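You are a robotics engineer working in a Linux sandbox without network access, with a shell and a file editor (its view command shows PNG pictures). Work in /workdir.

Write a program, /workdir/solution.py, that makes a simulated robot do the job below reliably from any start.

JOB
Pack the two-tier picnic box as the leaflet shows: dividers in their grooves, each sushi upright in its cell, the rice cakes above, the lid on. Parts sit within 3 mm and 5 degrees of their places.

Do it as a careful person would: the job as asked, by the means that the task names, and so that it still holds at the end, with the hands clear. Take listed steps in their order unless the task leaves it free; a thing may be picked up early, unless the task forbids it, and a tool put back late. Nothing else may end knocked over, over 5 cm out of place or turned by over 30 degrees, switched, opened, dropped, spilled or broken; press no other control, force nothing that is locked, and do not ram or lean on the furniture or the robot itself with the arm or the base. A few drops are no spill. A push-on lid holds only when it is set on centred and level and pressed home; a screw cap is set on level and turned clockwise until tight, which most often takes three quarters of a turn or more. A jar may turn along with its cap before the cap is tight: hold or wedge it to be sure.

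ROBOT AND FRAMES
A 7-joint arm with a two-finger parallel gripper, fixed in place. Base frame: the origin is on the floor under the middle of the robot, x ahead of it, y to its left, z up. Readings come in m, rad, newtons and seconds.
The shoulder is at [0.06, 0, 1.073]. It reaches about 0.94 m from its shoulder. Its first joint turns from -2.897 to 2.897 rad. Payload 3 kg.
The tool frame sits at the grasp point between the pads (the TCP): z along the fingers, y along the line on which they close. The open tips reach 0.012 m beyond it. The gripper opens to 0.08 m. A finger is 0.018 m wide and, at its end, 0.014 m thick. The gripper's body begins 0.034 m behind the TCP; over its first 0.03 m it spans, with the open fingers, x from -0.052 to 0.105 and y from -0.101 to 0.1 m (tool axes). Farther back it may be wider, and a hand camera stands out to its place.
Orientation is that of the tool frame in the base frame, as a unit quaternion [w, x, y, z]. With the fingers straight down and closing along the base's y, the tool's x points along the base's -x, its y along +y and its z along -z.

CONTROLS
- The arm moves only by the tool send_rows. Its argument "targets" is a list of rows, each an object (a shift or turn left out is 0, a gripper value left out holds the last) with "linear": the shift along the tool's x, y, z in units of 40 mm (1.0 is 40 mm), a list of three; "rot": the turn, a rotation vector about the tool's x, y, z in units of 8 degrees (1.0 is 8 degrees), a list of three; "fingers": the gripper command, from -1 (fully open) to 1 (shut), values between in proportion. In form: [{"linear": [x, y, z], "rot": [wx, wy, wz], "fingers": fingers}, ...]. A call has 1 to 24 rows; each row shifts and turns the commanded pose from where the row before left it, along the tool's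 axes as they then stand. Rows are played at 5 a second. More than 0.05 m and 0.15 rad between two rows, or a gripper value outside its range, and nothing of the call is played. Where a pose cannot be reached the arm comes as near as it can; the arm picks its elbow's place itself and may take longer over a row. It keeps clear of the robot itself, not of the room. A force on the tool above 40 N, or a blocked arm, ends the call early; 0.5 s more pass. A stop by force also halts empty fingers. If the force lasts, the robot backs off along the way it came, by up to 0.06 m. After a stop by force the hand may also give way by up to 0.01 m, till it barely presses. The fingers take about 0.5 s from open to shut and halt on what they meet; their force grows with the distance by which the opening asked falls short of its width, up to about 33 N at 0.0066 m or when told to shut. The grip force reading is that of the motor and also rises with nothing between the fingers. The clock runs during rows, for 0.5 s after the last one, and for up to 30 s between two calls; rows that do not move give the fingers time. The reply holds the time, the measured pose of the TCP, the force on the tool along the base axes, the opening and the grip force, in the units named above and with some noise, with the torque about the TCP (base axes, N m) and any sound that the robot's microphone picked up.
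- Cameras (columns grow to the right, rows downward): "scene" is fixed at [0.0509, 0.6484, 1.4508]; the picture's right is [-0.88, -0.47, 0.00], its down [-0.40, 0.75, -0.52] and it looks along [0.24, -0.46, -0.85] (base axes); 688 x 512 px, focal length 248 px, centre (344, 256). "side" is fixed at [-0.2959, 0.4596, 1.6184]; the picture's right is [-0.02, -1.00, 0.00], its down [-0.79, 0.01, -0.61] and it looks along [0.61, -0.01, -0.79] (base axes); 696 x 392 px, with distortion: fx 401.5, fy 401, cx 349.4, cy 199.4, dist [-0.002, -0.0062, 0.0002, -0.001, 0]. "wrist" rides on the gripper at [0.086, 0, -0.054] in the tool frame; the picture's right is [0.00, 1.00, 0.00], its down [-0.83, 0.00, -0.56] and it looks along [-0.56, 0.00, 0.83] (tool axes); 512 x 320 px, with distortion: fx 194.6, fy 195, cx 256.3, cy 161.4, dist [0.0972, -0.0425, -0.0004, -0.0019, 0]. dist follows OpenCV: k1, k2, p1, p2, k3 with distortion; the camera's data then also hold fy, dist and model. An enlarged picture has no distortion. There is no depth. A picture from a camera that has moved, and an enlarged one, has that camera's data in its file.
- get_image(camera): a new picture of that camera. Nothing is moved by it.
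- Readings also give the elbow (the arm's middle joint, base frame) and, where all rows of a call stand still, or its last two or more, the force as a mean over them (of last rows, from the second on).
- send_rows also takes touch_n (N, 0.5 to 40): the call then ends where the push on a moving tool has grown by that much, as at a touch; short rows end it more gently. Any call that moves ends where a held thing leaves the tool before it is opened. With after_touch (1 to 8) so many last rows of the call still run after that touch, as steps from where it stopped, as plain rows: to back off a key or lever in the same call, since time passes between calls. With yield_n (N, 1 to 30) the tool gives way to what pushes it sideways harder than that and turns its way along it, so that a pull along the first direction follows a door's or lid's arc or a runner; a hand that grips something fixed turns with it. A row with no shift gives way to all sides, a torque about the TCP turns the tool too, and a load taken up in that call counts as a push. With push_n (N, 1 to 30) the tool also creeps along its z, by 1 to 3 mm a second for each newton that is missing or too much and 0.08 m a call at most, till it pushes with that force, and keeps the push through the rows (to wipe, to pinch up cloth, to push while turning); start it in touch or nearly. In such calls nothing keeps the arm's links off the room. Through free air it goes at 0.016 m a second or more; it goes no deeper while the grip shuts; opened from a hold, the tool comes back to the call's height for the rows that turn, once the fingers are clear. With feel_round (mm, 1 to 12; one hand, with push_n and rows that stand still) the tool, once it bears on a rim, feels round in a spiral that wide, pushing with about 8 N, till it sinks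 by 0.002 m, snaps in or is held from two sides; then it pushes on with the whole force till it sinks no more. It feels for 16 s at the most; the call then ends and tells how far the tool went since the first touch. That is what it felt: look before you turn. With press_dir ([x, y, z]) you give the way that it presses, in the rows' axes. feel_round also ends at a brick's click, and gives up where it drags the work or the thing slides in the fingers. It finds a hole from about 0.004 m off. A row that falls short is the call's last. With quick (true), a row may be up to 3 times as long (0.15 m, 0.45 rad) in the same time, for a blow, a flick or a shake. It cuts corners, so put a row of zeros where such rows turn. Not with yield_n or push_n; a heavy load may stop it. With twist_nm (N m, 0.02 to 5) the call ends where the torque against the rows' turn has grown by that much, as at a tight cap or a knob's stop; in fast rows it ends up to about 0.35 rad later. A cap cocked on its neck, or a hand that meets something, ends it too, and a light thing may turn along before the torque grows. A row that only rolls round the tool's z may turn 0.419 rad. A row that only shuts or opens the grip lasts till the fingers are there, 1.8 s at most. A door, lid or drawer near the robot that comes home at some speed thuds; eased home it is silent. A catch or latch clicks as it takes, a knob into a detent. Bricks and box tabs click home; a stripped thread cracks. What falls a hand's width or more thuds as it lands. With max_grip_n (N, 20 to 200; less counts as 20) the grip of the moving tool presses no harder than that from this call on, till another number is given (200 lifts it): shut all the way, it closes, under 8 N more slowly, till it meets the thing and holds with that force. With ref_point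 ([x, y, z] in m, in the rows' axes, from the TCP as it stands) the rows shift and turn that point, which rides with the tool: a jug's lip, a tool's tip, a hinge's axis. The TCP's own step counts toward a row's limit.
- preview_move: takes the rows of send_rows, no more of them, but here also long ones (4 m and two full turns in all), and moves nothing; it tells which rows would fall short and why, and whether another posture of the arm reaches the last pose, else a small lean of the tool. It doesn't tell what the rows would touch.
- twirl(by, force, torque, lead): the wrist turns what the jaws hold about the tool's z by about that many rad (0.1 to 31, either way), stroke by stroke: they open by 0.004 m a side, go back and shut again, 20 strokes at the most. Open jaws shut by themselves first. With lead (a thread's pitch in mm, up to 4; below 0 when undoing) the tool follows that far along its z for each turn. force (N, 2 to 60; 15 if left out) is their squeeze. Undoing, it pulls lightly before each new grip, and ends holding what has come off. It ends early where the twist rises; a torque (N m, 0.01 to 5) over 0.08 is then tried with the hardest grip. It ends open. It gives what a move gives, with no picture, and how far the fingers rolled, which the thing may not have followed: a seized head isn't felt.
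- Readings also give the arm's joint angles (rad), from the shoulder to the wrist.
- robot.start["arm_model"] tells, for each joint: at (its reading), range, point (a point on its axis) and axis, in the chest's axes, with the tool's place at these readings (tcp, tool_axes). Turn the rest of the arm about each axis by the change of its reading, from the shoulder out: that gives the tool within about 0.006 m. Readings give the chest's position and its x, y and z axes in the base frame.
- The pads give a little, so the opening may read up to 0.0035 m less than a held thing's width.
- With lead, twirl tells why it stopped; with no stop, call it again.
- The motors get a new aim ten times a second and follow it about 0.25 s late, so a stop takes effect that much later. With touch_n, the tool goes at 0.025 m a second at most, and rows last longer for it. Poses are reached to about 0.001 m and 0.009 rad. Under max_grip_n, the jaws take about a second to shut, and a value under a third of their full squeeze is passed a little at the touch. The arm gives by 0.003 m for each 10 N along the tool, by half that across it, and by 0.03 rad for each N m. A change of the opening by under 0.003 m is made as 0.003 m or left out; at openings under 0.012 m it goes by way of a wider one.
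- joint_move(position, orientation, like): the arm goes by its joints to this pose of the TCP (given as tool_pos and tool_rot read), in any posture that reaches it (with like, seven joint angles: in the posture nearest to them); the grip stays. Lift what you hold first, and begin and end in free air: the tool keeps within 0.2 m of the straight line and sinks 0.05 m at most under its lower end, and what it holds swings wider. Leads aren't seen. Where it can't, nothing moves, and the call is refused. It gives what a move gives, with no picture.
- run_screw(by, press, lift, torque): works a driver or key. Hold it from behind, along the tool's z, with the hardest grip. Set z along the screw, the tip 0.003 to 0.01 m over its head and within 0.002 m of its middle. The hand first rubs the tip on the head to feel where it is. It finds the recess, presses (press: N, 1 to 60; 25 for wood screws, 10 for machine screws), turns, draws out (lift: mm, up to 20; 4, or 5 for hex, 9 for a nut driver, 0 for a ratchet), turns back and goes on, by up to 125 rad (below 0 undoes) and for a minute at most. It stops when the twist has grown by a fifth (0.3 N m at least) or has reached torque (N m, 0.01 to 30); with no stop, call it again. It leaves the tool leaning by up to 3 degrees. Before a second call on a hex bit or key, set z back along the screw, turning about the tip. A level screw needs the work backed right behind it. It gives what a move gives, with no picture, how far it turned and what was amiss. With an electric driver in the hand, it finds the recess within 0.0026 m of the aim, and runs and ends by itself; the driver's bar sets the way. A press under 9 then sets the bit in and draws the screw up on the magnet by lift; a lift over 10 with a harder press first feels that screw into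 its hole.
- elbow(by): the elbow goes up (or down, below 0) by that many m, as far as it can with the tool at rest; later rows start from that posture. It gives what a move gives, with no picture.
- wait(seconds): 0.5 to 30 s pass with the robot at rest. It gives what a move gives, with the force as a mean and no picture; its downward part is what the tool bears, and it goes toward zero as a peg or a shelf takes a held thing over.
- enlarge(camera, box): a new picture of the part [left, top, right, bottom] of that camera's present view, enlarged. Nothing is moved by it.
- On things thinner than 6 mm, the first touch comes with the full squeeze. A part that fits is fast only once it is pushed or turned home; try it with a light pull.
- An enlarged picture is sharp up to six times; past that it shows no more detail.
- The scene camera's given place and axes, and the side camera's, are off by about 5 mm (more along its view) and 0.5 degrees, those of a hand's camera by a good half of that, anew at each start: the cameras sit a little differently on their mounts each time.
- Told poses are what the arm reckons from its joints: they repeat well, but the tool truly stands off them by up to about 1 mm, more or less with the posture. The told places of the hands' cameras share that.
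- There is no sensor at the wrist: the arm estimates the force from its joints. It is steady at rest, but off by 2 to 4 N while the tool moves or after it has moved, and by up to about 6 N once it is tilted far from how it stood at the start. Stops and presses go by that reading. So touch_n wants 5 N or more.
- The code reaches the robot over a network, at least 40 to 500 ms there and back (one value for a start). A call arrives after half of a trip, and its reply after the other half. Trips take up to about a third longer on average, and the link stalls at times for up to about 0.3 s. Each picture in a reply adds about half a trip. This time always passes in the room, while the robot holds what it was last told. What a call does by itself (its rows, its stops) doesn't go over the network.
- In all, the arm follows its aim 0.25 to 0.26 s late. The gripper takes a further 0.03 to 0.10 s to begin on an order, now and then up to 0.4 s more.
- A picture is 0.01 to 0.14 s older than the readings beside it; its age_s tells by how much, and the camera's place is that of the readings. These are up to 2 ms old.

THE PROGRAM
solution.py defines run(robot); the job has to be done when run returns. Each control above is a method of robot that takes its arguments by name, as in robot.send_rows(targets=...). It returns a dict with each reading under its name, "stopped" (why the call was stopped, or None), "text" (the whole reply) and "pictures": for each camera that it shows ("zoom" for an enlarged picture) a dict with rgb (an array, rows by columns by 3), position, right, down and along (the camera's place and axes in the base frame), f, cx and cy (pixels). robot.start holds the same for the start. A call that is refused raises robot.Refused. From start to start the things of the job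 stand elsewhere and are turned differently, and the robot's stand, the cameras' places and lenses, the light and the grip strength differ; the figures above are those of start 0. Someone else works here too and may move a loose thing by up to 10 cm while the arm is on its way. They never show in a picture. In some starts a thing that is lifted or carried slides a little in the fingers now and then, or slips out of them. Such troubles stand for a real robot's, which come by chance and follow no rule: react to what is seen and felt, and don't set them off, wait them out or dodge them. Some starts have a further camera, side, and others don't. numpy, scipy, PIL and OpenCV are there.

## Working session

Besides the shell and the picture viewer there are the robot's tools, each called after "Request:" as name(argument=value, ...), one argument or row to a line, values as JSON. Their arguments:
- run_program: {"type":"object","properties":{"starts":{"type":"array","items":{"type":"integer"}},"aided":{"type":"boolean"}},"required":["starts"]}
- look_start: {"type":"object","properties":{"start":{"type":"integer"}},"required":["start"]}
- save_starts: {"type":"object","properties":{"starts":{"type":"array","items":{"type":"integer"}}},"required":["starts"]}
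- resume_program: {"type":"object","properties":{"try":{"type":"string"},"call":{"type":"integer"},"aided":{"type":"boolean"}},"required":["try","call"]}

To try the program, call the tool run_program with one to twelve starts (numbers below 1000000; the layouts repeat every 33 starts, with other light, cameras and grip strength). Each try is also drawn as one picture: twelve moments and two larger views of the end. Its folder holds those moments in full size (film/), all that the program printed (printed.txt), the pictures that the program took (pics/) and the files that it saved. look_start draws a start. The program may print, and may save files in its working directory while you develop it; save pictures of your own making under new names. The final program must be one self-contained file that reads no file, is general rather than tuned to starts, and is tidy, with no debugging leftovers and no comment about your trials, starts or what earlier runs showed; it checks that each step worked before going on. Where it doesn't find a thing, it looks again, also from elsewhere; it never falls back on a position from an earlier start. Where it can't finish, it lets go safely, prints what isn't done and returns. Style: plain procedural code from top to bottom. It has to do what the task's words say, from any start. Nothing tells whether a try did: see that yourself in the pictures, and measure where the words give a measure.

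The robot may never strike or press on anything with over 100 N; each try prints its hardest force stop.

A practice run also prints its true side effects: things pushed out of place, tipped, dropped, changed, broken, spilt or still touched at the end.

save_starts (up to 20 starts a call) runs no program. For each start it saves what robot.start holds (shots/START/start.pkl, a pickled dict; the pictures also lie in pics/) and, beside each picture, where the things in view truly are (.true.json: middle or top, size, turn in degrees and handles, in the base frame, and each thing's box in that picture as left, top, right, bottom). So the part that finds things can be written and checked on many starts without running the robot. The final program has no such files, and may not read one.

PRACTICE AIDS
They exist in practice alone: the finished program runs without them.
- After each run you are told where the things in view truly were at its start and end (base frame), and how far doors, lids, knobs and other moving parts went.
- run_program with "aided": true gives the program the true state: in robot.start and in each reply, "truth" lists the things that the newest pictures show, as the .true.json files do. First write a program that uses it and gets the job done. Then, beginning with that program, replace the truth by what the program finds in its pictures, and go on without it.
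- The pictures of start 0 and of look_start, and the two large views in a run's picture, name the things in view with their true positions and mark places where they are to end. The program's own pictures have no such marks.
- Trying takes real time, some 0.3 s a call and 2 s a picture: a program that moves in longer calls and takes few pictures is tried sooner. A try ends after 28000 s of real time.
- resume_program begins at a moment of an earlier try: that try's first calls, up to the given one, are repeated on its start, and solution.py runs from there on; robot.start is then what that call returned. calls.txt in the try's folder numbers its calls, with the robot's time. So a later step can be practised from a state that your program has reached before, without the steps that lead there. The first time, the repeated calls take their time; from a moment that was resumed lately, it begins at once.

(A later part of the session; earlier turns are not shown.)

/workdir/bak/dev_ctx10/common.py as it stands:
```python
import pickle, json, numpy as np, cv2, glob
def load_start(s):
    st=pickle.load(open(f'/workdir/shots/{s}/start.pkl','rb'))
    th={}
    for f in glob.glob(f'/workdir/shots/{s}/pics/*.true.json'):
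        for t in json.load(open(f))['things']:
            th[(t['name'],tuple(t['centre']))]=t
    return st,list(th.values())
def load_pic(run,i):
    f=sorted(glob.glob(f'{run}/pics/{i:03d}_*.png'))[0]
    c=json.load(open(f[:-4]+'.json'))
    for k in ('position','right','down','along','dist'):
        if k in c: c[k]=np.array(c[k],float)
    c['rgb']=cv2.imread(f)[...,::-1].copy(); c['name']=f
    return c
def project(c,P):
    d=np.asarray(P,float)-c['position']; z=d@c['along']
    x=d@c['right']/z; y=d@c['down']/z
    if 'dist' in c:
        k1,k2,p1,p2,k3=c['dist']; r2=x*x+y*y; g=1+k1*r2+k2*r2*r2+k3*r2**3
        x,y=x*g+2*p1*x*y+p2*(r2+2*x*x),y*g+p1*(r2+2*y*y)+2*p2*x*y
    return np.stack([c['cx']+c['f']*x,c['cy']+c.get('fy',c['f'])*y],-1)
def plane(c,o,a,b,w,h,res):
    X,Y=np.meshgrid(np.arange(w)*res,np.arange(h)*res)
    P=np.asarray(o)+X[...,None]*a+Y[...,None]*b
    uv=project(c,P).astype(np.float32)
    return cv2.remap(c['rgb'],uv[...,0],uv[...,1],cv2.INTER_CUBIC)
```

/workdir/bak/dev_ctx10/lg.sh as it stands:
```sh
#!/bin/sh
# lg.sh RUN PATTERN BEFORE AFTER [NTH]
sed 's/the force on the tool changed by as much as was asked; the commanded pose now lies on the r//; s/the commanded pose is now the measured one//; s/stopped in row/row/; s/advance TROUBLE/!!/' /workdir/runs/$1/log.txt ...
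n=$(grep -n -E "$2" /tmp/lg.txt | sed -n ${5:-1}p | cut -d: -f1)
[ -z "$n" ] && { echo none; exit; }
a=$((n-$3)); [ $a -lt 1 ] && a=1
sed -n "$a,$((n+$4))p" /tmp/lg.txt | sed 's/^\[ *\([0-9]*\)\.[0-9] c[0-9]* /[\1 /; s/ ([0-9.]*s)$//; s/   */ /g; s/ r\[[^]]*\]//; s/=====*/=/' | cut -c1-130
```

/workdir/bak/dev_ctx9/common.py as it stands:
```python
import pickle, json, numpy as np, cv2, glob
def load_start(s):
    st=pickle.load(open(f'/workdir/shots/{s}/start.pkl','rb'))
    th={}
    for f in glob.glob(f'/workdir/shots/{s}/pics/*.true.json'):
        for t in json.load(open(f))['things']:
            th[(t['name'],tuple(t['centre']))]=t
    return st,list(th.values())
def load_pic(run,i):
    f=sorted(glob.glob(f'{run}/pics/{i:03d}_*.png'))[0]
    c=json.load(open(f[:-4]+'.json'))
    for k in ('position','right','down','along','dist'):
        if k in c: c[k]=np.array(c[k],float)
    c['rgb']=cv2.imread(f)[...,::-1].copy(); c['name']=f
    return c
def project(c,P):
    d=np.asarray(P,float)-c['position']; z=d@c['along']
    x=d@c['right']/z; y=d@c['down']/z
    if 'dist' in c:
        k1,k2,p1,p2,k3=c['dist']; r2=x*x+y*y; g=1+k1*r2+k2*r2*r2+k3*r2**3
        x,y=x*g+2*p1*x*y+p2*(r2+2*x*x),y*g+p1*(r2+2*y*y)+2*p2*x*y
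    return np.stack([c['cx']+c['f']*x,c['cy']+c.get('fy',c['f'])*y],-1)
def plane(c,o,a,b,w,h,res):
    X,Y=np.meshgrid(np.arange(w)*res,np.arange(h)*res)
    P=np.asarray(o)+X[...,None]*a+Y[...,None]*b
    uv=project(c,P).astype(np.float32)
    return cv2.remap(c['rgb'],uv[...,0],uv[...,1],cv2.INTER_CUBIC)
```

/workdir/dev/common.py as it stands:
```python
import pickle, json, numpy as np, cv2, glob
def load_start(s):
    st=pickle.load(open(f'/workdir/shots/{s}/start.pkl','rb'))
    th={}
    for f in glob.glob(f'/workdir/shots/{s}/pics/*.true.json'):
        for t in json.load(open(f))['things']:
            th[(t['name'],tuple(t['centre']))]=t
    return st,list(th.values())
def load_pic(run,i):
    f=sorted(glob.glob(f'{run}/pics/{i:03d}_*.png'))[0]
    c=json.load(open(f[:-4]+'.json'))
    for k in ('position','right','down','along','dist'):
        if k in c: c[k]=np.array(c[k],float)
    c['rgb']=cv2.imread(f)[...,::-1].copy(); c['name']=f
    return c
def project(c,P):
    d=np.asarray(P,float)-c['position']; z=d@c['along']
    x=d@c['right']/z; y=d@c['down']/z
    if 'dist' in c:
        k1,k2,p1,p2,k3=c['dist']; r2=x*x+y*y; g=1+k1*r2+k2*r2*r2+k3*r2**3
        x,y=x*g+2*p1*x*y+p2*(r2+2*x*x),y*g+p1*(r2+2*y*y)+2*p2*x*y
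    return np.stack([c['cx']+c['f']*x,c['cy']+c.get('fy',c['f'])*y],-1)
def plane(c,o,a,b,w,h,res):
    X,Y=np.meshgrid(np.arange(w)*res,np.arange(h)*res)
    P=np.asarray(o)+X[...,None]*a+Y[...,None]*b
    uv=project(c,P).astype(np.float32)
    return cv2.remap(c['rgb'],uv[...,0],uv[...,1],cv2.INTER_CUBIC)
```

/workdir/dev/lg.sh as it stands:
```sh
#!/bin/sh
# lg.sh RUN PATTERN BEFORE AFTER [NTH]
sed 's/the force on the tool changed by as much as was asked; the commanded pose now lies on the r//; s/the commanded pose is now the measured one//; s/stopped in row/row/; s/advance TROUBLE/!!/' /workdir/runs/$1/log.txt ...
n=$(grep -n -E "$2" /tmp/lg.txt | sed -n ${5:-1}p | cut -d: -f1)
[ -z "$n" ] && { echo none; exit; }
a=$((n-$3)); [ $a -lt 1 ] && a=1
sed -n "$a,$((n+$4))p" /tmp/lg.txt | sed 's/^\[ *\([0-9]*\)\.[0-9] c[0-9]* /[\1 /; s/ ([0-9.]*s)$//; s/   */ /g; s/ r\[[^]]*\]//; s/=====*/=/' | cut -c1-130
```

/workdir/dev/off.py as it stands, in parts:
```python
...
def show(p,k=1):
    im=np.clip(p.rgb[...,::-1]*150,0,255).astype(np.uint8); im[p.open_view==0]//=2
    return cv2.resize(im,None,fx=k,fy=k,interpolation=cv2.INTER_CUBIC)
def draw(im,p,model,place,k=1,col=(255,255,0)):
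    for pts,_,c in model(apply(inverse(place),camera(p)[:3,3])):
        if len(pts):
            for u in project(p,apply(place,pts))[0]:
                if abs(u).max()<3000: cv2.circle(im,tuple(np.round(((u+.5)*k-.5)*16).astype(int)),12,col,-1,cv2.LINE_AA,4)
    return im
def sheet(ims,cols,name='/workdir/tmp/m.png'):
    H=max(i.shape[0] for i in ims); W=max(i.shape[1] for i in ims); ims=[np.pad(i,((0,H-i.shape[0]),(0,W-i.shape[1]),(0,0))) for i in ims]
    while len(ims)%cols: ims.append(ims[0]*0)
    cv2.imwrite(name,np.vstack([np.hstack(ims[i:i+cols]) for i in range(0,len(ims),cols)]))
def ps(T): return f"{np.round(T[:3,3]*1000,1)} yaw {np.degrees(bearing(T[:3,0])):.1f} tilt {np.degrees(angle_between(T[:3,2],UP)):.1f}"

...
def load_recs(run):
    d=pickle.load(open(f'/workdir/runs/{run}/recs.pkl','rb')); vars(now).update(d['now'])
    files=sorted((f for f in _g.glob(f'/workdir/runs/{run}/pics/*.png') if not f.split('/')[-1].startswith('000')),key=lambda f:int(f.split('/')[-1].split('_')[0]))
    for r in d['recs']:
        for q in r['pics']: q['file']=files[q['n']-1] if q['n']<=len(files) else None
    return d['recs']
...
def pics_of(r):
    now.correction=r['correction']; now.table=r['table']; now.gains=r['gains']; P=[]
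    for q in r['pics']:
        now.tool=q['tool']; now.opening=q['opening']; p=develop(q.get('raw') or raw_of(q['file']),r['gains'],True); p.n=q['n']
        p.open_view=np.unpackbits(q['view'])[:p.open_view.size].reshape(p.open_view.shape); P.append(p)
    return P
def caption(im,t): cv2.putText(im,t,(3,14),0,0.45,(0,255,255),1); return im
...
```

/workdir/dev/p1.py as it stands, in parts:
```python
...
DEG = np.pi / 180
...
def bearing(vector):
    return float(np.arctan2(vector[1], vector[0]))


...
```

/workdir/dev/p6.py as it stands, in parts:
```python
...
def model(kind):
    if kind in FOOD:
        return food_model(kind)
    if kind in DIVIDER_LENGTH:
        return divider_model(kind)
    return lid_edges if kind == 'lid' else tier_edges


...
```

View /workdir/tmp/m.png

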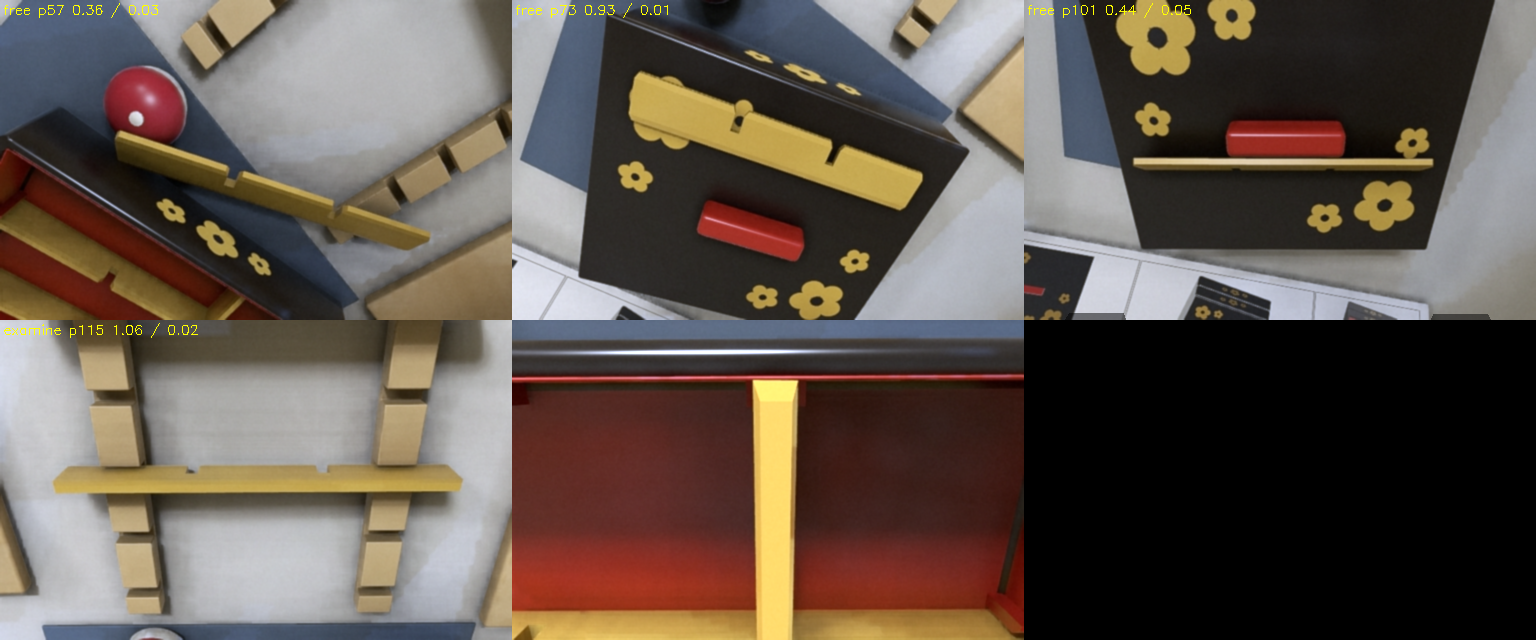

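```bash
cd /workdir; sed -n '398,403p' runs/048_start2/calls.txt | cut -c1-300; dev/lg.sh 048_start2 "pack =.*'short', 'lower', 30" 0 60 2 | grep -E "STOP|match_end short|refit" | head -24; grep -E "plan ->|let_go" runs/048_start2/log.txt | head -12 | cut -c1-140; ls runs/048_start2 runs/048_start2/film
```

```text
398 700.4 s enlarge
399 701.2 s send_rows
400 704.9 s send_rows
401 706.9 s send_rows
402 707.0 s get_image
403 711.6 s send_rows
[698 p118] fit refit lower share 1.00 d[ 0.7 -1.1 0.4] ERR[-0.3 -1. -0.2] tilt0 dyaw-0.6
[700 p120] fit match_end short share 1.00 d[0. 0. 0.] ERR[-0.4 -0.7 -1.1] tilt1 dyaw0.3
[704 p120] STOP send_rows 19 {'touch_n': 10} row 15: F [ 0. -0.8 -0.4]
[721 p122] fit refit lower share 1.00 d[-0.1 0.4 0.3] ERR[-0.2 -1. -0.3] tilt0 dyaw-0.7
[722 p124] fit match_end short share 1.00 d[ 0. -0. 0.] ERR[ 0.5 -0.4 -0.1] tilt1 dyaw-0.4
[728 p124] STOP send_rows 20 {'touch_n': 10} row 16: F [ 0.8 -2. 3.2]
[745 p126] fit refit lower share 1.00 d[0. 0.2 0.8] ERR[-0.2 -0.9 0.2] tilt0 dyaw0.2
[746 p128] fit match_end short share 1.00 d[-0. 0. 0.] ERR[ 0.3 -0.2 -0.3] tilt1 dyaw0.0
[752 p128] STOP send_rows 19 {'touch_n': 10} row 15: F [-1.4 -2.1 -0.2]
[768 p130] fit refit lower share 1.00 d[0.3 0.2 0.6] ERR[-0.4 -0.6 -0. ] tilt0 dyaw0.2
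[770 p132] fit match_end short share 1.00 d[ 0. -0. -0.] ERR[ 0.1 -0.7 -0.5] tilt1 dyaw-0.6
[776 p132] STOP send_rows 19 {'touch_n': 10} row 16: F [ 1.3 -1.9 1.6]
[786 p133] STOP send_rows 15 {'touch_n': 10} row 15: F [1.4 0.5 0.7]
[792 p134] fit refit lower share 1.00 d[-0.3 0.2 0.3] ERR[-0.1 -0.7 -0.3] tilt0 dyaw0.4
[793 p136] fit match_end short share 1.00 d[-0.1 0. 0. ] ERR[ 0.6 -1. -0.3] tilt1 dyaw-0.6
[800 p136] STOP send_rows 19 {'touch_n': 10} row 16: F [ 0.1 -3.1 0.3]
[810 p137] STOP send_rows 16 {'touch_n': 10} row 16: F [ 1.8 -1.7 1.9]
[816 p138] fit refit lower share 1.00 d[-0. 0.3 0.2] ERR[-0.1 -0.8 -0.4] tilt0 dyaw0.4
[817 p140] fit match_end short share 1.00 d[-0. 0. 0.] ERR[-0. -0.8 -0.7] tilt0 dyaw-0.6
[824 p140] STOP send_rows 19 {'touch_n': 10} row 15: F [-0.4 -1.2 1.9]
[834 p141] STOP send_rows 15 {'touch_n': 10} row 15: F [-0.1 0. 2. ]
[845 p142] STOP send_rows 12 {'touch_n': 10} row 9: o F [-0.2 -0.3 2.3]
[  64.1 c38 p19]   plan -> inf  (0.0s)
[  64.1 c38 p19]   plan -> 0.6 lean 6 at [-3.5  0.  24. ] worldlean 6 (0.0s)
[  64.1 c38 p19]   plan -> 0.2 lean 0 at [-3.5  0.  24. ] worldlean 0 (0.0s)
[  64.1 c38 p19]   plan -> 0.1 lean 0 at [ 8.5  0.  24. ] worldlean 0 (0.0s)
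[  64.1 c38 p19]   plan -> 0.3 lean 0 at [ 8.5  0.  24. ] worldlean 0 (0.0s)
[  64.1 c38 p19]   plan -> 0.4 lean 0 at [-3.5  0.  24. ] worldlean 0 (0.0s)
[  64.1 c38 p19]   plan -> 0.2 lean 0 at [-3.5  0.  24. ] worldlean 0 (0.0s)
[  64.1 c38 p19]   plan -> 0.1 lean 0 at [ 8.5  0.  24. ] worldlean 0 (0.0s)
[  64.1 c38 p19]   plan -> 0.2 lean 0 at [ 8.5  0.  24. ] worldlean 0 (0.0s)
[  64.1 c38 p19]   plan -> 0.7 lean 0 at [-3.5  0.  24. ] worldlean 0 (0.0s)
[  64.1 c38 p19]   plan -> 0.2 lean 0 at [-3.5  0.  24. ] worldlean 0 (0.0s)
[  64.1 c38 p19]   plan -> 0.1 lean 0 at [ 8.5  0.  24. ] worldlean 0 (0.0s)
runs/048_start2:
calls.txt
film
film.png
log.txt
pics
printed.txt
recs.pkl
solution.py

runs/048_start2/film:
00_0s.png
01_51s.png
02_100s.png
03_219s.png
04_347s.png
05_547s.png
06_749s.png
07_924s.png
08_1140s.png
09_1558s.png
10_1919s.png
11_2293s.png
```

```bash
cd /workdir; cat > tmp/t81.py <<'EOF'
import sys; sys.path.insert(0,'/workdir/dev')
from off import *
import glob
F=sorted((f for f in glob.glob('/workdir/runs/048_start2/pics/*.png') if not f.split('/')[-1].startswith('000')),key=lambda f:int(f.split('/')[-1].split('_')[0]))
ims=[cv2.imread(F[n-1]) for n in (46,47,48,118,119,121)]
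ims=[cv2.resize(i,None,fx=min(1,520/i.shape[1]),fy=min(1,520/i.shape[1])) for i in ims]
sheet(ims,3)
EOF
python3 tmp/t81.py
```

```text
(no output)
```

View /workdir/tmp/m.png

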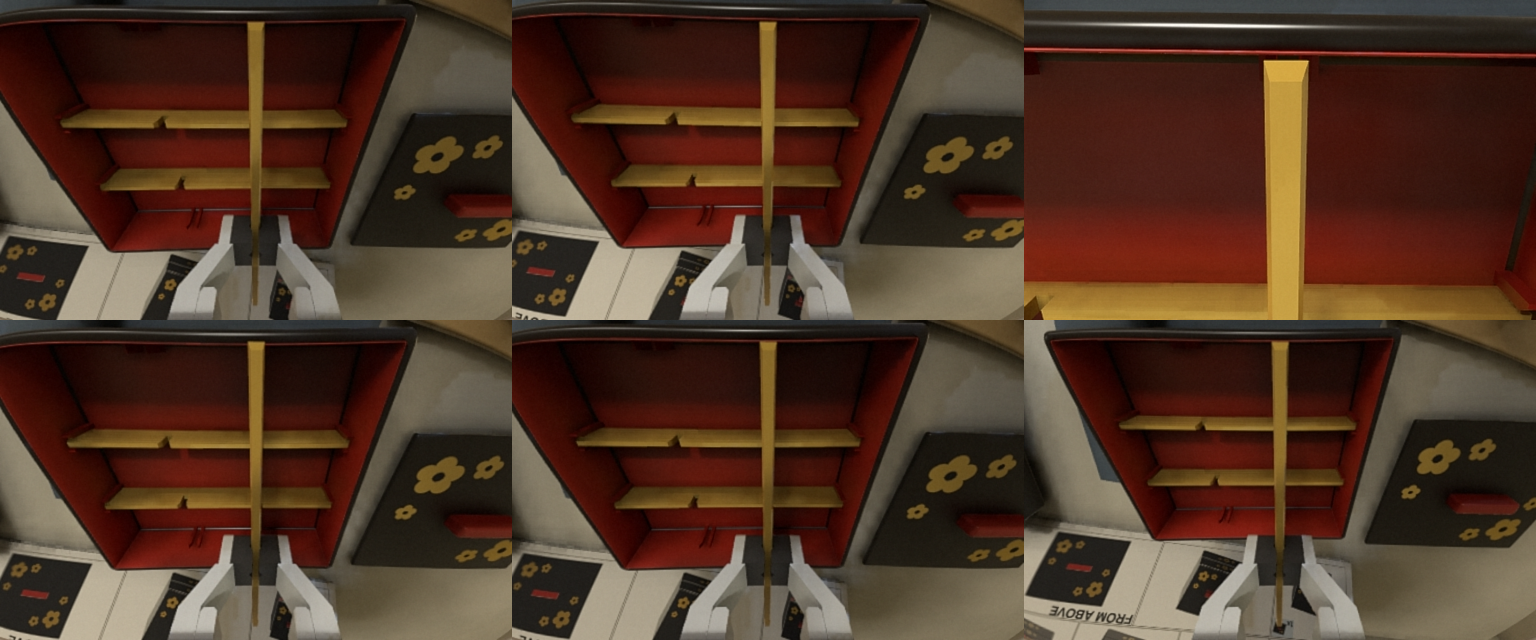

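```bash
cd /workdir; cat > tmp/t82.py <<'EOF'
import sys; sys.path.insert(0,'/workdir/dev')
from off import *
R=load_recs('048_start2'); last=None
for r in R:
    if r['kind']=='lower' and r['t']<850:
        a=(round(bearing(r['start'][:3,0])/DEG/20),round(bearing(r['place'][:3,0])/DEG/20))
        if a!=last: print(r['t'],r['tag'],ps(r['start']),ps(r['place']))
        last=a
EOF
python3 tmp/t82.py; sed -n 1,75p dev/p5.py; sed -n 196,302p dev/p6.py
```

```text
75.8 examine [664.5 494.7 741.4] yaw -46.3 tilt 0.0 [664.5 494.8 741.4] yaw -46.2 tilt 0.0
698.9 refit [641.7 474.7 741.4] yaw 148.4 tilt 0.0 [641.7 476.  741.8] yaw 148.4 tilt 0.0


# ---------------------------------------------------------------- what stands where, and the room between

@dataclass(eq=False)
class Thing:
    kind: str
    place: np.ndarray
    host: object = None     # the tier in or on which it has been set
    home: object = None     # where it last stood on the table or the rack
    astray: bool = False    # it has fallen, or is not where it was
    checked: bool = False   # it has been seen to sit right in the box


def ring_points(half, height, spacing):
    return np.vstack([points for points, _, _ in rectangle(half, height, None, spacing)])


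def sheet_points(half, height, spacing):
    x, y = np.meshgrid(*(np.linspace(-size, size, round(2 * size / spacing) + 1) for size in half))
    return np.c_[x.ravel(), y.ravel(), np.full(x.size, height)]


def surface_points(kind):
    """Points on those parts of a thing that the hand could run into."""
    if kind in FOOD:
        return BODIES[FOOD[kind][2]]
    if kind in DIVIDER_LENGTH:
        return np.vstack([ring_points([DIVIDER_LENGTH[kind] / 2, DIVIDER_THICKNESS / 2], height, spacing)
                          for height, spacing in ((DIVIDER_HEIGHT, 1.5 * MM), (12 * MM, 4 * MM), (0, 20 * MM))])
    if kind == 'lid':
        return np.vstack([sheet_points(TIER_HALF, LID_TOP, 7 * MM), sheet_points(HANDLE_HALF, HANDLE_TOP, 3 * MM),
                          ring_points(TIER_HALF, LID_TOP, 2 * MM), ring_points(TIER_HALF, 0, 20 * MM)])
    ribs = [(0, TIER_INNER_HALF[1] - 3 * MM)] if kind == 'upper' else [
        (SHORT_GROOVE, TIER_INNER_HALF[1] - 3 * MM), (TIER_INNER_HALF[0] - 3 * MM, LONG_GROOVE)]
    return np.vstack([ring_points(TIER_INNER_HALF, TIER_HEIGHT, MM), ring_points(TIER_HALF, TIER_HEIGHT, 2 * MM),
                      ring_points(TIER_INNER_HALF, 32 * MM, 4 * MM), sheet_points(TIER_INNER_HALF, TIER_FLOOR, 12 * MM)]
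                     + [ring_points(TIER_HALF, height * MM, 5 * MM) for height in (0, 17, 34)]
                     + [sheet_points([4 * MM, 4 * MM], RIB_TOP, 4 * MM) + [x * a, y * b, 0]
                        for (x, y), a, b in product(ribs, (1, -1), (1, -1))])


SURFACES = {kind: surface_points(kind) for kind in [*FOOD, *DIVIDER_LENGTH, 'lid', 'lower', 'upper']}


def things(*kinds):
    return [thing for thing in now.things if thing.kind in kinds]


def loose(*kinds):
    return [thing for thing in things(*kinds) if thing.host is None and thing is not now.held]


def base(thing):
    return thing if thing.host is None else base(thing.host)


def stack(thing):
    """A thing and all that moves with it."""
    return [other for other in now.things if base(other) is base(thing)]


def relocate(thing, place):
    change = place @ np.linalg.inv(thing.place)
    for other in stack(thing):
        other.place = change @ other.place


def extent(kind, margin=0.0):
    return np.array([SURFACES[kind].min(0) - margin, SURFACES[kind].max(0) + margin])


def centre(thing):
    return apply(thing.place, extent(thing.kind).mean(0))


def search(picture, thing):
    """Look for a rigid thing all round its last place. Returns whether it is there."""
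    others = [other for other in things(*TIERS) if other not in stack(thing)]
    rim, tries = ring_points(TIER_HALF, extent(thing.kind)[1, 2], 10 * MM), []
    for x, y, angle in product(*[np.arange(-105, 106, 35) * MM] * 2, np.array([0, -20, 20]) * DEG):
        place, share = fit([picture], model(thing.kind), nudged(thing.place, [x, y, 0, 0, 0, angle]), FLAT, COARSE[:4])
        if share > 0.6 and all(length((other.place - place)[:2, 3]) > 0.1 for other in others):
            tries.append((share * in_view(picture, apply(place, rim)).mean(), place))
    merit, place = max(tries, key=lambda result: result[0], default=(0, None))
    if merit > 0.3:
        relocate(thing, facing(place, thing.place[:3, 1]))
    return merit > 0.3


def examine(thing):
    """Measure a thing where it is thought to stand. Returns the pictures."""
    kind = thing.kind
    if kind in FOOD:
        travel(viewpoint(centre(thing), 0.16, but=[thing]), FULL_OPENING)
        notice(look())
        pictures = thing in now.things and measure(thing)
        if pictures:
            return pictures
    else:
        pictures = views_of(thing, 0.2, 1, 18 * DEG, across(thing), 10 * MM) if kind in DIVIDER_LENGTH else views_of(thing, 0.25)
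        place, share = fit(pictures, model(kind), thing.place, FLAT, FINE)
        if share > 0.45:
            relocate(thing, place)
            return pictures
    if kind in DIVIDER_LENGTH:
        find_dividers()
    elif kind in FOOD and len(things(kind)) > STOCK[kind] and thing in now.things:
        now.things.remove(thing)
    elif kind in FOOD or not search(look(), thing):
        thing.astray = True
    raise Trouble(f'the {kind} piece is not where it was')


def rim_in_sight(tier, tool):
    """How many of a tier's four walls the camera would see well past the held thing."""
    view = SimpleNamespace(**{**vars(now.lens), 'told': tool @ now.mount, 'open_view': np.ones_like(now.lens.open_view)})
    mask_fingers(view, tool)
    if now.held is not None:
        cover(view, apply(tool @ inverse(now.grip), hull(now.held.kind, 5 * MM)), view.open_view, 0)
    return sum(min(in_view(view, apply(tier.place, points)).sum() / 14, 1) for points, _, _ in tier_edges(None))


def refit(tier, pictures):
    """Correct a tier's pose from close pictures. Returns whether the tier is about where it was."""
    place, share = fit(pictures, tier_edges, tier.place, [5 * MM, 5 * MM, MM, 0, 0, 3 * DEG], FINE)
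    if share > 0.55:
        relocate(tier, raised(place, (tier.place - place)[2, 3]))
    return share > 0.55


def unmoved(tier):
    """Whether what the camera sees of a tier from here is about where it is thought to be."""
    place, share = fit([look()], tier_edges, tier.place, [5 * MM, 5 * MM, MM, 0, 0, 2 * DEG], FINE)
    return share > 0.55 and length((place - tier.place)[:3, 3]) < 4 * MM


def track(tier, tool):
    """Measure a tier from this pose, or from one near it that shows more of its rim."""
    shifts = np.array(list(product(*[np.arange(-120, 121, 30) * MM] * 2, (0, 0.04, 0.08, 0.13, 0.18))))
    shifts = shifts[np.argsort(np.linalg.norm(shifts, axis=1))]
    for _ in range(3):
        points, best = around(obstacles(), tool[:3, 3], far=0.45), (np.inf, tool)
        for shift in shifts:
            if length(shift) - 4 * 0.2 > best[0]:
                break
            moved = within_reach(pose(tool[:3, 3] + shift, tool[:3, :3]))
            cost = length((moved - tool)[:3, 3]) - 0.2 * rim_in_sight(tier, moved)
            if cost < best[0] and clearance(moved, now.opening, points, None, now.held) > 5 * MM:
                best = cost, moved
        travel(best[1])
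        if refit(tier, [look(tier)]):
            return
        old = tier.place
        if not search(look(), tier):
            look_round(lambda: tier.place is not old)
        tool = within_reach(tier.place @ inverse(old) @ tool)
    tier.astray = True
    raise Trouble(f'the {tier.kind} tier is not where it was')


def colour_at(colour, points):
    """How much of this colour most of the wide pictures show at each of these points."""
    seen = [np.where(in_view(view, points), sample(likeness(view, colour), project(view, points)[0]), np.nan)
            for view in now.views]
    return np.ma.median(np.ma.masked_invalid(seen), axis=0).filled(0)


def free_spot(near):
    """A place on the bare table, within easy reach and away from everything."""
    outline = cv2.convexHull(np.vstack([now.outline, *map(centre, now.things)])[:, :2].astype(np.float32))
    points, options = obstacles()[::3, :2], []
    for x, y in product(np.arange(-0.75, 0.75, 0.02), repeat=2):
        spot = np.array([*(now.shoulder[:2] + [x, y]), now.table])
        if 0.42 < np.hypot(x, y) < 0.72 and cv2.pointPolygonTest(outline, tuple(spot[:2]), True) > -0.02:
            disc = spot + np.vstack([circle(radius * MM, 0, count=12)[0] for radius in (12, 24, 36)])
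            if colour_at('white', disc).mean() > 0.93:
                room = min(np.linalg.norm(points - spot[:2], axis=1).min(), 0.11)
                options.append((length(spot - near) - 6 * room + abs(np.hypot(x, y) - 0.6), spot))
    if not options:
        raise Trouble('there is no free place on the table')
    return min(options, key=lambda option: option[0])[1]
```

```bash
cd /workdir; cat > tmp/t83.py <<'EOF'
import sys; sys.path.insert(0,'/workdir/dev')
from off import *
ims=[]
for run,ns in (('048_start14',(33,39)),('048_start0',(35,))):
  R=load_recs(run)
  for r in R:
    if r['tag']=='free' and r['pics'][0]['n'] in ns:
        for p in pics_of(r): ims.append(caption(draw(show(p),p,model('long'),r['place']),f"p{p.n} {r['share']:.2f}"))
sheet(ims,3)
EOF
python3 tmp/t83.py; grep -n "def divider_edges" -A22 dev/p3.py;  grep -n "def divider_model" -A26 dev/p3.py
```

```text
95:def divider_model(kind):
96-    return lambda eye: [silhouette(divider_body(kind), eye, 'yellowness', 1.2 * MM)]
97-
98-
99-def spot_rack(picture):
100-    """The middle and direction of the largest group of golden strips, with its area; or None."""
101-    step, height = 2 * MM, now.table + 22 * MM
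102-    grid = np.mgrid[-0.45:0.45:step, -0.45:0.45:step].transpose(1, 2, 0) + picture.tool[:2, 3]
103-    spots = project(picture, np.dstack([grid, np.full(grid.shape[:2], height)]))[0]
104-    gold = sample(likeness(picture, 'gold') * (picture.hsv[..., 1] > 0.48) * picture.open_view, spots)
105-    groups = cv2.morphologyEx((gold > 0.5).astype(np.uint8), cv2.MORPH_CLOSE, np.ones((11, 11)))
106-    best = None
107-    for outline in cv2.findContours(groups, cv2.RETR_EXTERNAL, cv2.CHAIN_APPROX_NONE)[0]:
108-        inside = cv2.drawContours(np.zeros_like(groups), [outline], 0, 1, -1) > 0
109-        area, sides = inside.sum() * step ** 2, np.array(cv2.minAreaRect(outline)[1]) * step
110-        if area > 0.002 and 0.13 < sides.max() < 0.28:
111-            across = np.gradient(cv2.GaussianBlur(gold, (0, 0), 1))
112-            stripes = (across[0] + 1j * across[1])[inside] ** 2
113-            merit = abs(stripes.sum())
114-            if merit > 0.4 * np.abs(stripes).sum() and (best is None or merit > best[0]):
115-                best = merit, pose([*grid[inside].mean(0), now.table + RACK_FLOOR], spin(np.angle(stripes.sum()) / 2 + np.pi / 2))
116-    return best
117-
118-
119-def yellow_at(picture, place, x, y, z):
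120-    """How yellow a picture is at points given in a pose's frame."""
121-    points = apply(place, np.stack(np.broadcast_arrays(x, y, z), -1))
```

View /workdir/tmp/m.png

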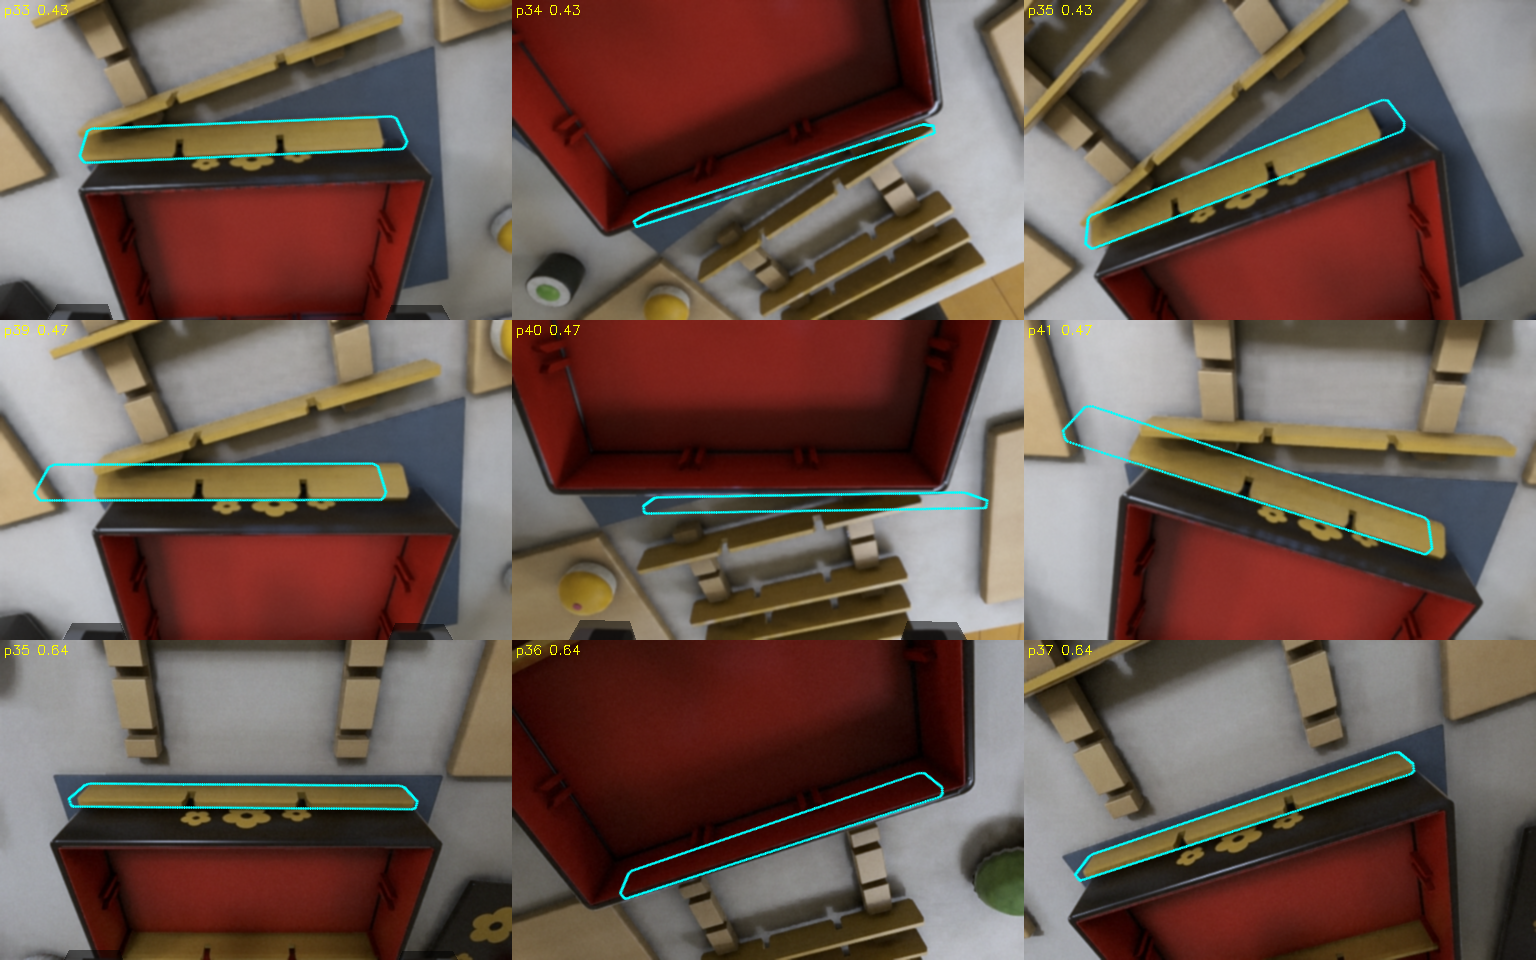

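```bash
cd /workdir; sed -n 76,246p dev/p5.py; grep -n "def facing" -A5 dev/p*.py
```

```text
def bottom(kind, place):
    return apply(place, SURFACES[kind])[:, 2].min()


def tilt(place):
    return angle_between(place[:3, 2], UP)


def carried():
    """The pose of the held thing."""
    return now.tool @ inverse(now.grip)


def obstacles(*but):
    return np.vstack([now.leaflet, now.rails] + [apply(thing.place, SURFACES[thing.kind]) for thing in now.things
                                                 if thing not in but and base(thing) is not now.held])


def around(points, centre, close=0.07, far=0.26):
    """All the points close to a place, and some of those farther off."""
    distance = np.linalg.norm(points[:, :2] - centre[:2], axis=1)
    return np.vstack([points[distance < close], points[(distance >= close) & (distance < far)][::3]])


def box_distance(boxes, points):
    """The least distance of some points from some boxes; below zero where a point lies inside one."""
    gaps = [np.maximum(boxes[:, :1, axis] - along, along - boxes[:, 1:, axis]) for axis, along in enumerate(points.T.copy())]
    deepest = np.maximum(np.maximum(gaps[0], gaps[1]), gaps[2]).min(initial=1)
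    return float(deepest if deepest <= 0 else np.sqrt(sum(np.maximum(gap, 0) ** 2 for gap in gaps).min(initial=1)))


def lowest(tool, boxes):
    """The height of the lowest corner of some of the hand's boxes."""
    slope = tool[2, :3] * [1, -np.sign(tool[2, 1]), 1]
    return tool[2, 3] + np.minimum(boxes[:, 0] * slope, boxes[:, 1] * slope).sum(1).min()


def clearance(tool, opening, points, floor=None, load=None):
    """The least distance of the hand, the wrist and a load from the points and from a level floor."""
    floor = now.table if floor is None else floor
    boxes, local, wrist = hand_boxes(opening), apply(inverse(tool), points), wrist_state(tool)[2]
    local[:, 1] = np.abs(local[:, 1])
    room = min(box_distance(boxes, local[local[:, 2] < 0.04]), lowest(tool, boxes) - floor,
               min(np.linalg.norm(points - wrist, axis=1).min(initial=1), wrist[2] - floor) - WRIST_RADIUS)
    if load is not None:
        place, box = tool @ inverse(now.grip), extent(load.kind)
        room = min(room, box_distance(box[None], apply(inverse(place), points)),
                   apply(place, corners(*box))[:, 2].min() - floor)
    return room


def strain(tools, spare=5 * MM):
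    """How awkward tool poses are for the arm; infinite beyond its reach."""
    distance, twist, _ = wrist_state(tools)
    lean = np.arccos(np.clip(-tools[..., 2, 2], -1, 1))
    end_stop = np.minimum(twist - TWIST_MIN, TWIST_MAX - twist)
    cost = ((lean / (30 * DEG)) ** 2 + np.maximum(0, 1 - (WRIST_FAR - distance) / 0.03) ** 2
            + np.maximum(0, 1 - end_stop / (20 * DEG)) + 0.08 * np.abs(twist - wrist_state(now.tool)[1]))
    possible = (distance > WRIST_NEAR) & (distance < WRIST_FAR - spare) & (end_stop > spare * 10) & (lean < 56 * DEG)
    return np.where(possible, cost, np.inf)


def best_tool(tools, extra, opening, points, ample, least, bound=np.inf, spare=5 * MM):
    """The easiest of these tool poses that leaves room for the hand, as (cost, index)."""
    costs, best = strain(tools, spare) + extra, (bound, None)
    for index in np.argsort(costs):
        if costs[index] >= best[0]:
            break
        room = clearance(tools[index], opening, points)
        cost = costs[index] + 3 * max(0, (ample - room) / (ample - least)) ** 2
        if room >= least and cost < best[0]:
            best = cost, index
    return best if best[1] is not None else (np.inf, None)


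# ---------------------------------------------------------------- travelling and looking

def lifted(tool, height, pull=0.0):
    """The pose at another height, drawn toward the robot by pull."""
    toward = unit((now.shoulder - tool[:3, 3]) * [1, 1, 0])
    return within_reach(pose(tool[:3, 3] + (height - tool[2, 3]) * UP + pull * toward, tool[:3, :3]))


def route(goal, opening):
    """Stations of the lowest way up, across and down that keeps clear of everything."""
    points, start = obstacles(), now.tool

    def free(a, b, margin, floor=None):
        return all(clearance(tool, opening, around(points, tool[:3, 3], far=0.32), floor, now.held) > margin
                   for tool in map(within_reach, line(a, b, 0.015)))

    ends = [min(clearance(tool, opening, points, None, now.held), 8 * MM) - 1.5 * MM for tool in (start, goal)]
    far = length((goal - start)[:2, 3]) > 0.03
    for rise, pull in product((0, 0.015, 0.03, 0.05, 0.08, 0.12, 0.17, 0.24), (0, 0.1)):
        height = max(start[2, 3], goal[2, 3]) + rise
        over = [lifted(start, height), lifted(start, height, pull), lifted(goal, height, pull), lifted(goal, height)]
        if (all(free(a, b, 12 * MM, now.table + 0.045 * far) for a, b in zip(over, over[1:]))
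                and free(start, over[0], ends[0]) and free(over[3], goal, ends[1])):
            return [start, *over, goal]
    raise Trouble('there is no free way for the hand')


def unwind():
    """High over the table, bring the arm back to its plain posture with the elbow up."""
    heading = bearing(now.tool[:3, 3] - now.shoulder)
    high = pose([*(now.shoulder + 0.45 * spin(heading)[:, 0])[:2], now.table + 0.42], hand(heading))
    follow(line(now.tool, lifted(now.tool, high[2, 3])) + line(lifted(now.tool, high[2, 3]), high))
    keep(now.robot.joint_move(position=high[:3, 3].tolist(), like=[heading, -0.3, 0, 2.2, 0, 1.0, 0],
                              orientation=np.roll(Rotation.from_matrix(high[:3, :3]).as_quat(), 1).tolist()))


def travel(goal, opening=None):
    """Go to a pose in free air. A stop on the way is a reason to check what is held."""
    for _ in range(4):
        if abs(now.joints[2]) > 0.8:
            keep(now.robot.elbow(by=0.2))
        if abs(now.joints[2]) > 1.4:
            unwind()
        stations = route(goal, max(now.opening, opening or 0))
        step = 0.028 if now.held is not None else 0.045
        path = [within_reach(tool) for a, b in zip(stations, stations[1:])
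                if np.abs(a - b).max() > MM for tool in line(a, b, step)]
        stopped = follow(path + [within_reach(goal)], opening)
        distance, angle = miss(within_reach(goal))
        if stopped and now.held is not None:
            check_grip()
        if not stopped and distance < 6 * MM and angle < 3 * DEG:
            return
    raise Trouble('the arm does not get to its pose')


def viewpoint(point, distance, slant=32 * DEG, headings=None, earlier=(), but=()):
    """A tool pose from which the camera sees a point well, and from another side than the earlier pictures."""
    options, points = [], around(obstacles(*but), point, far=0.4)
    headings = np.arange(0, 360, 15) * DEG if headings is None else headings
    for heading, farther in product(headings, (1, 1.3, 1.7)):
        way = np.sin(slant) * spin(heading)[:, 0] - np.cos(slant) * UP
        tool = within_reach(pose(point - farther * distance * way - hand(heading) @ now.mount[:3, 3], hand(heading)))
        eye = tool @ now.mount
        sight = unit(point - eye[:3, 3])
        stray = angle_between(sight, way)
        alike = sum(max(0, 1 - angle_between(sight, point - camera(other)[:3, 3]) / (65 * DEG)) for other in earlier)
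        if stray < 24 * DEG:
            cost = strain(lifted(tool, tool[2, 3], 0.03), 0) + 2 * stray + farther + 4 * alike
            options.append((cost, tool, sight))
    best, whole = (np.inf, None), around(obstacles(), point, far=0.4)
    for cost, tool, sight in sorted(options, key=lambda option: option[0]):
        if cost < best[0] and clearance(tool, FULL_OPENING, whole, None, now.held) > 15 * MM:
            ahead = (point - points) @ sight
            aside = np.linalg.norm(np.cross(points - point, sight), axis=1)[ahead > 8 * MM]
            cost += 3 * max(0, 1 - aside.min(initial=1) / (18 * MM))
            best = min(best, (cost, tool), key=lambda option: option[0])
    if best[1] is None:
        raise Trouble('the camera cannot get a view')
    return best[1]


def hull(kind, margin):
    """Points whose convex outline takes in a thing of this kind."""
    if kind in FOOD:
        return FOOD_MIDDLE + (SURFACES[kind] - FOOD_MIDDLE) * (1 + margin / (15 * MM))
    return corners(*extent(kind, margin))


def look(thing=None, margin=10 * MM):
    """A picture past what is held; with a thing, enlarged to where it is thought to be."""
    picture = take(None if thing is None else apply(thing.place, hull(thing.kind, margin)))
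    if now.held is not None:
        cover(picture, apply(carried(), hull(now.held.kind, 3 * MM)), picture.open_view, 0)
    return picture
dev/p6.py:22:def facing(place, way):
dev/p6.py-23-    """Of the two poses that a half turn makes alike, the one whose y axis points more this way."""
dev/p6.py-24-    return place if place[:3, 1] @ way >= 0 else place @ pose([0, 0, 0], spin(np.pi))
dev/p6.py-25-
dev/p6.py-26-
dev/p6.py-27-def over_box(point):
```

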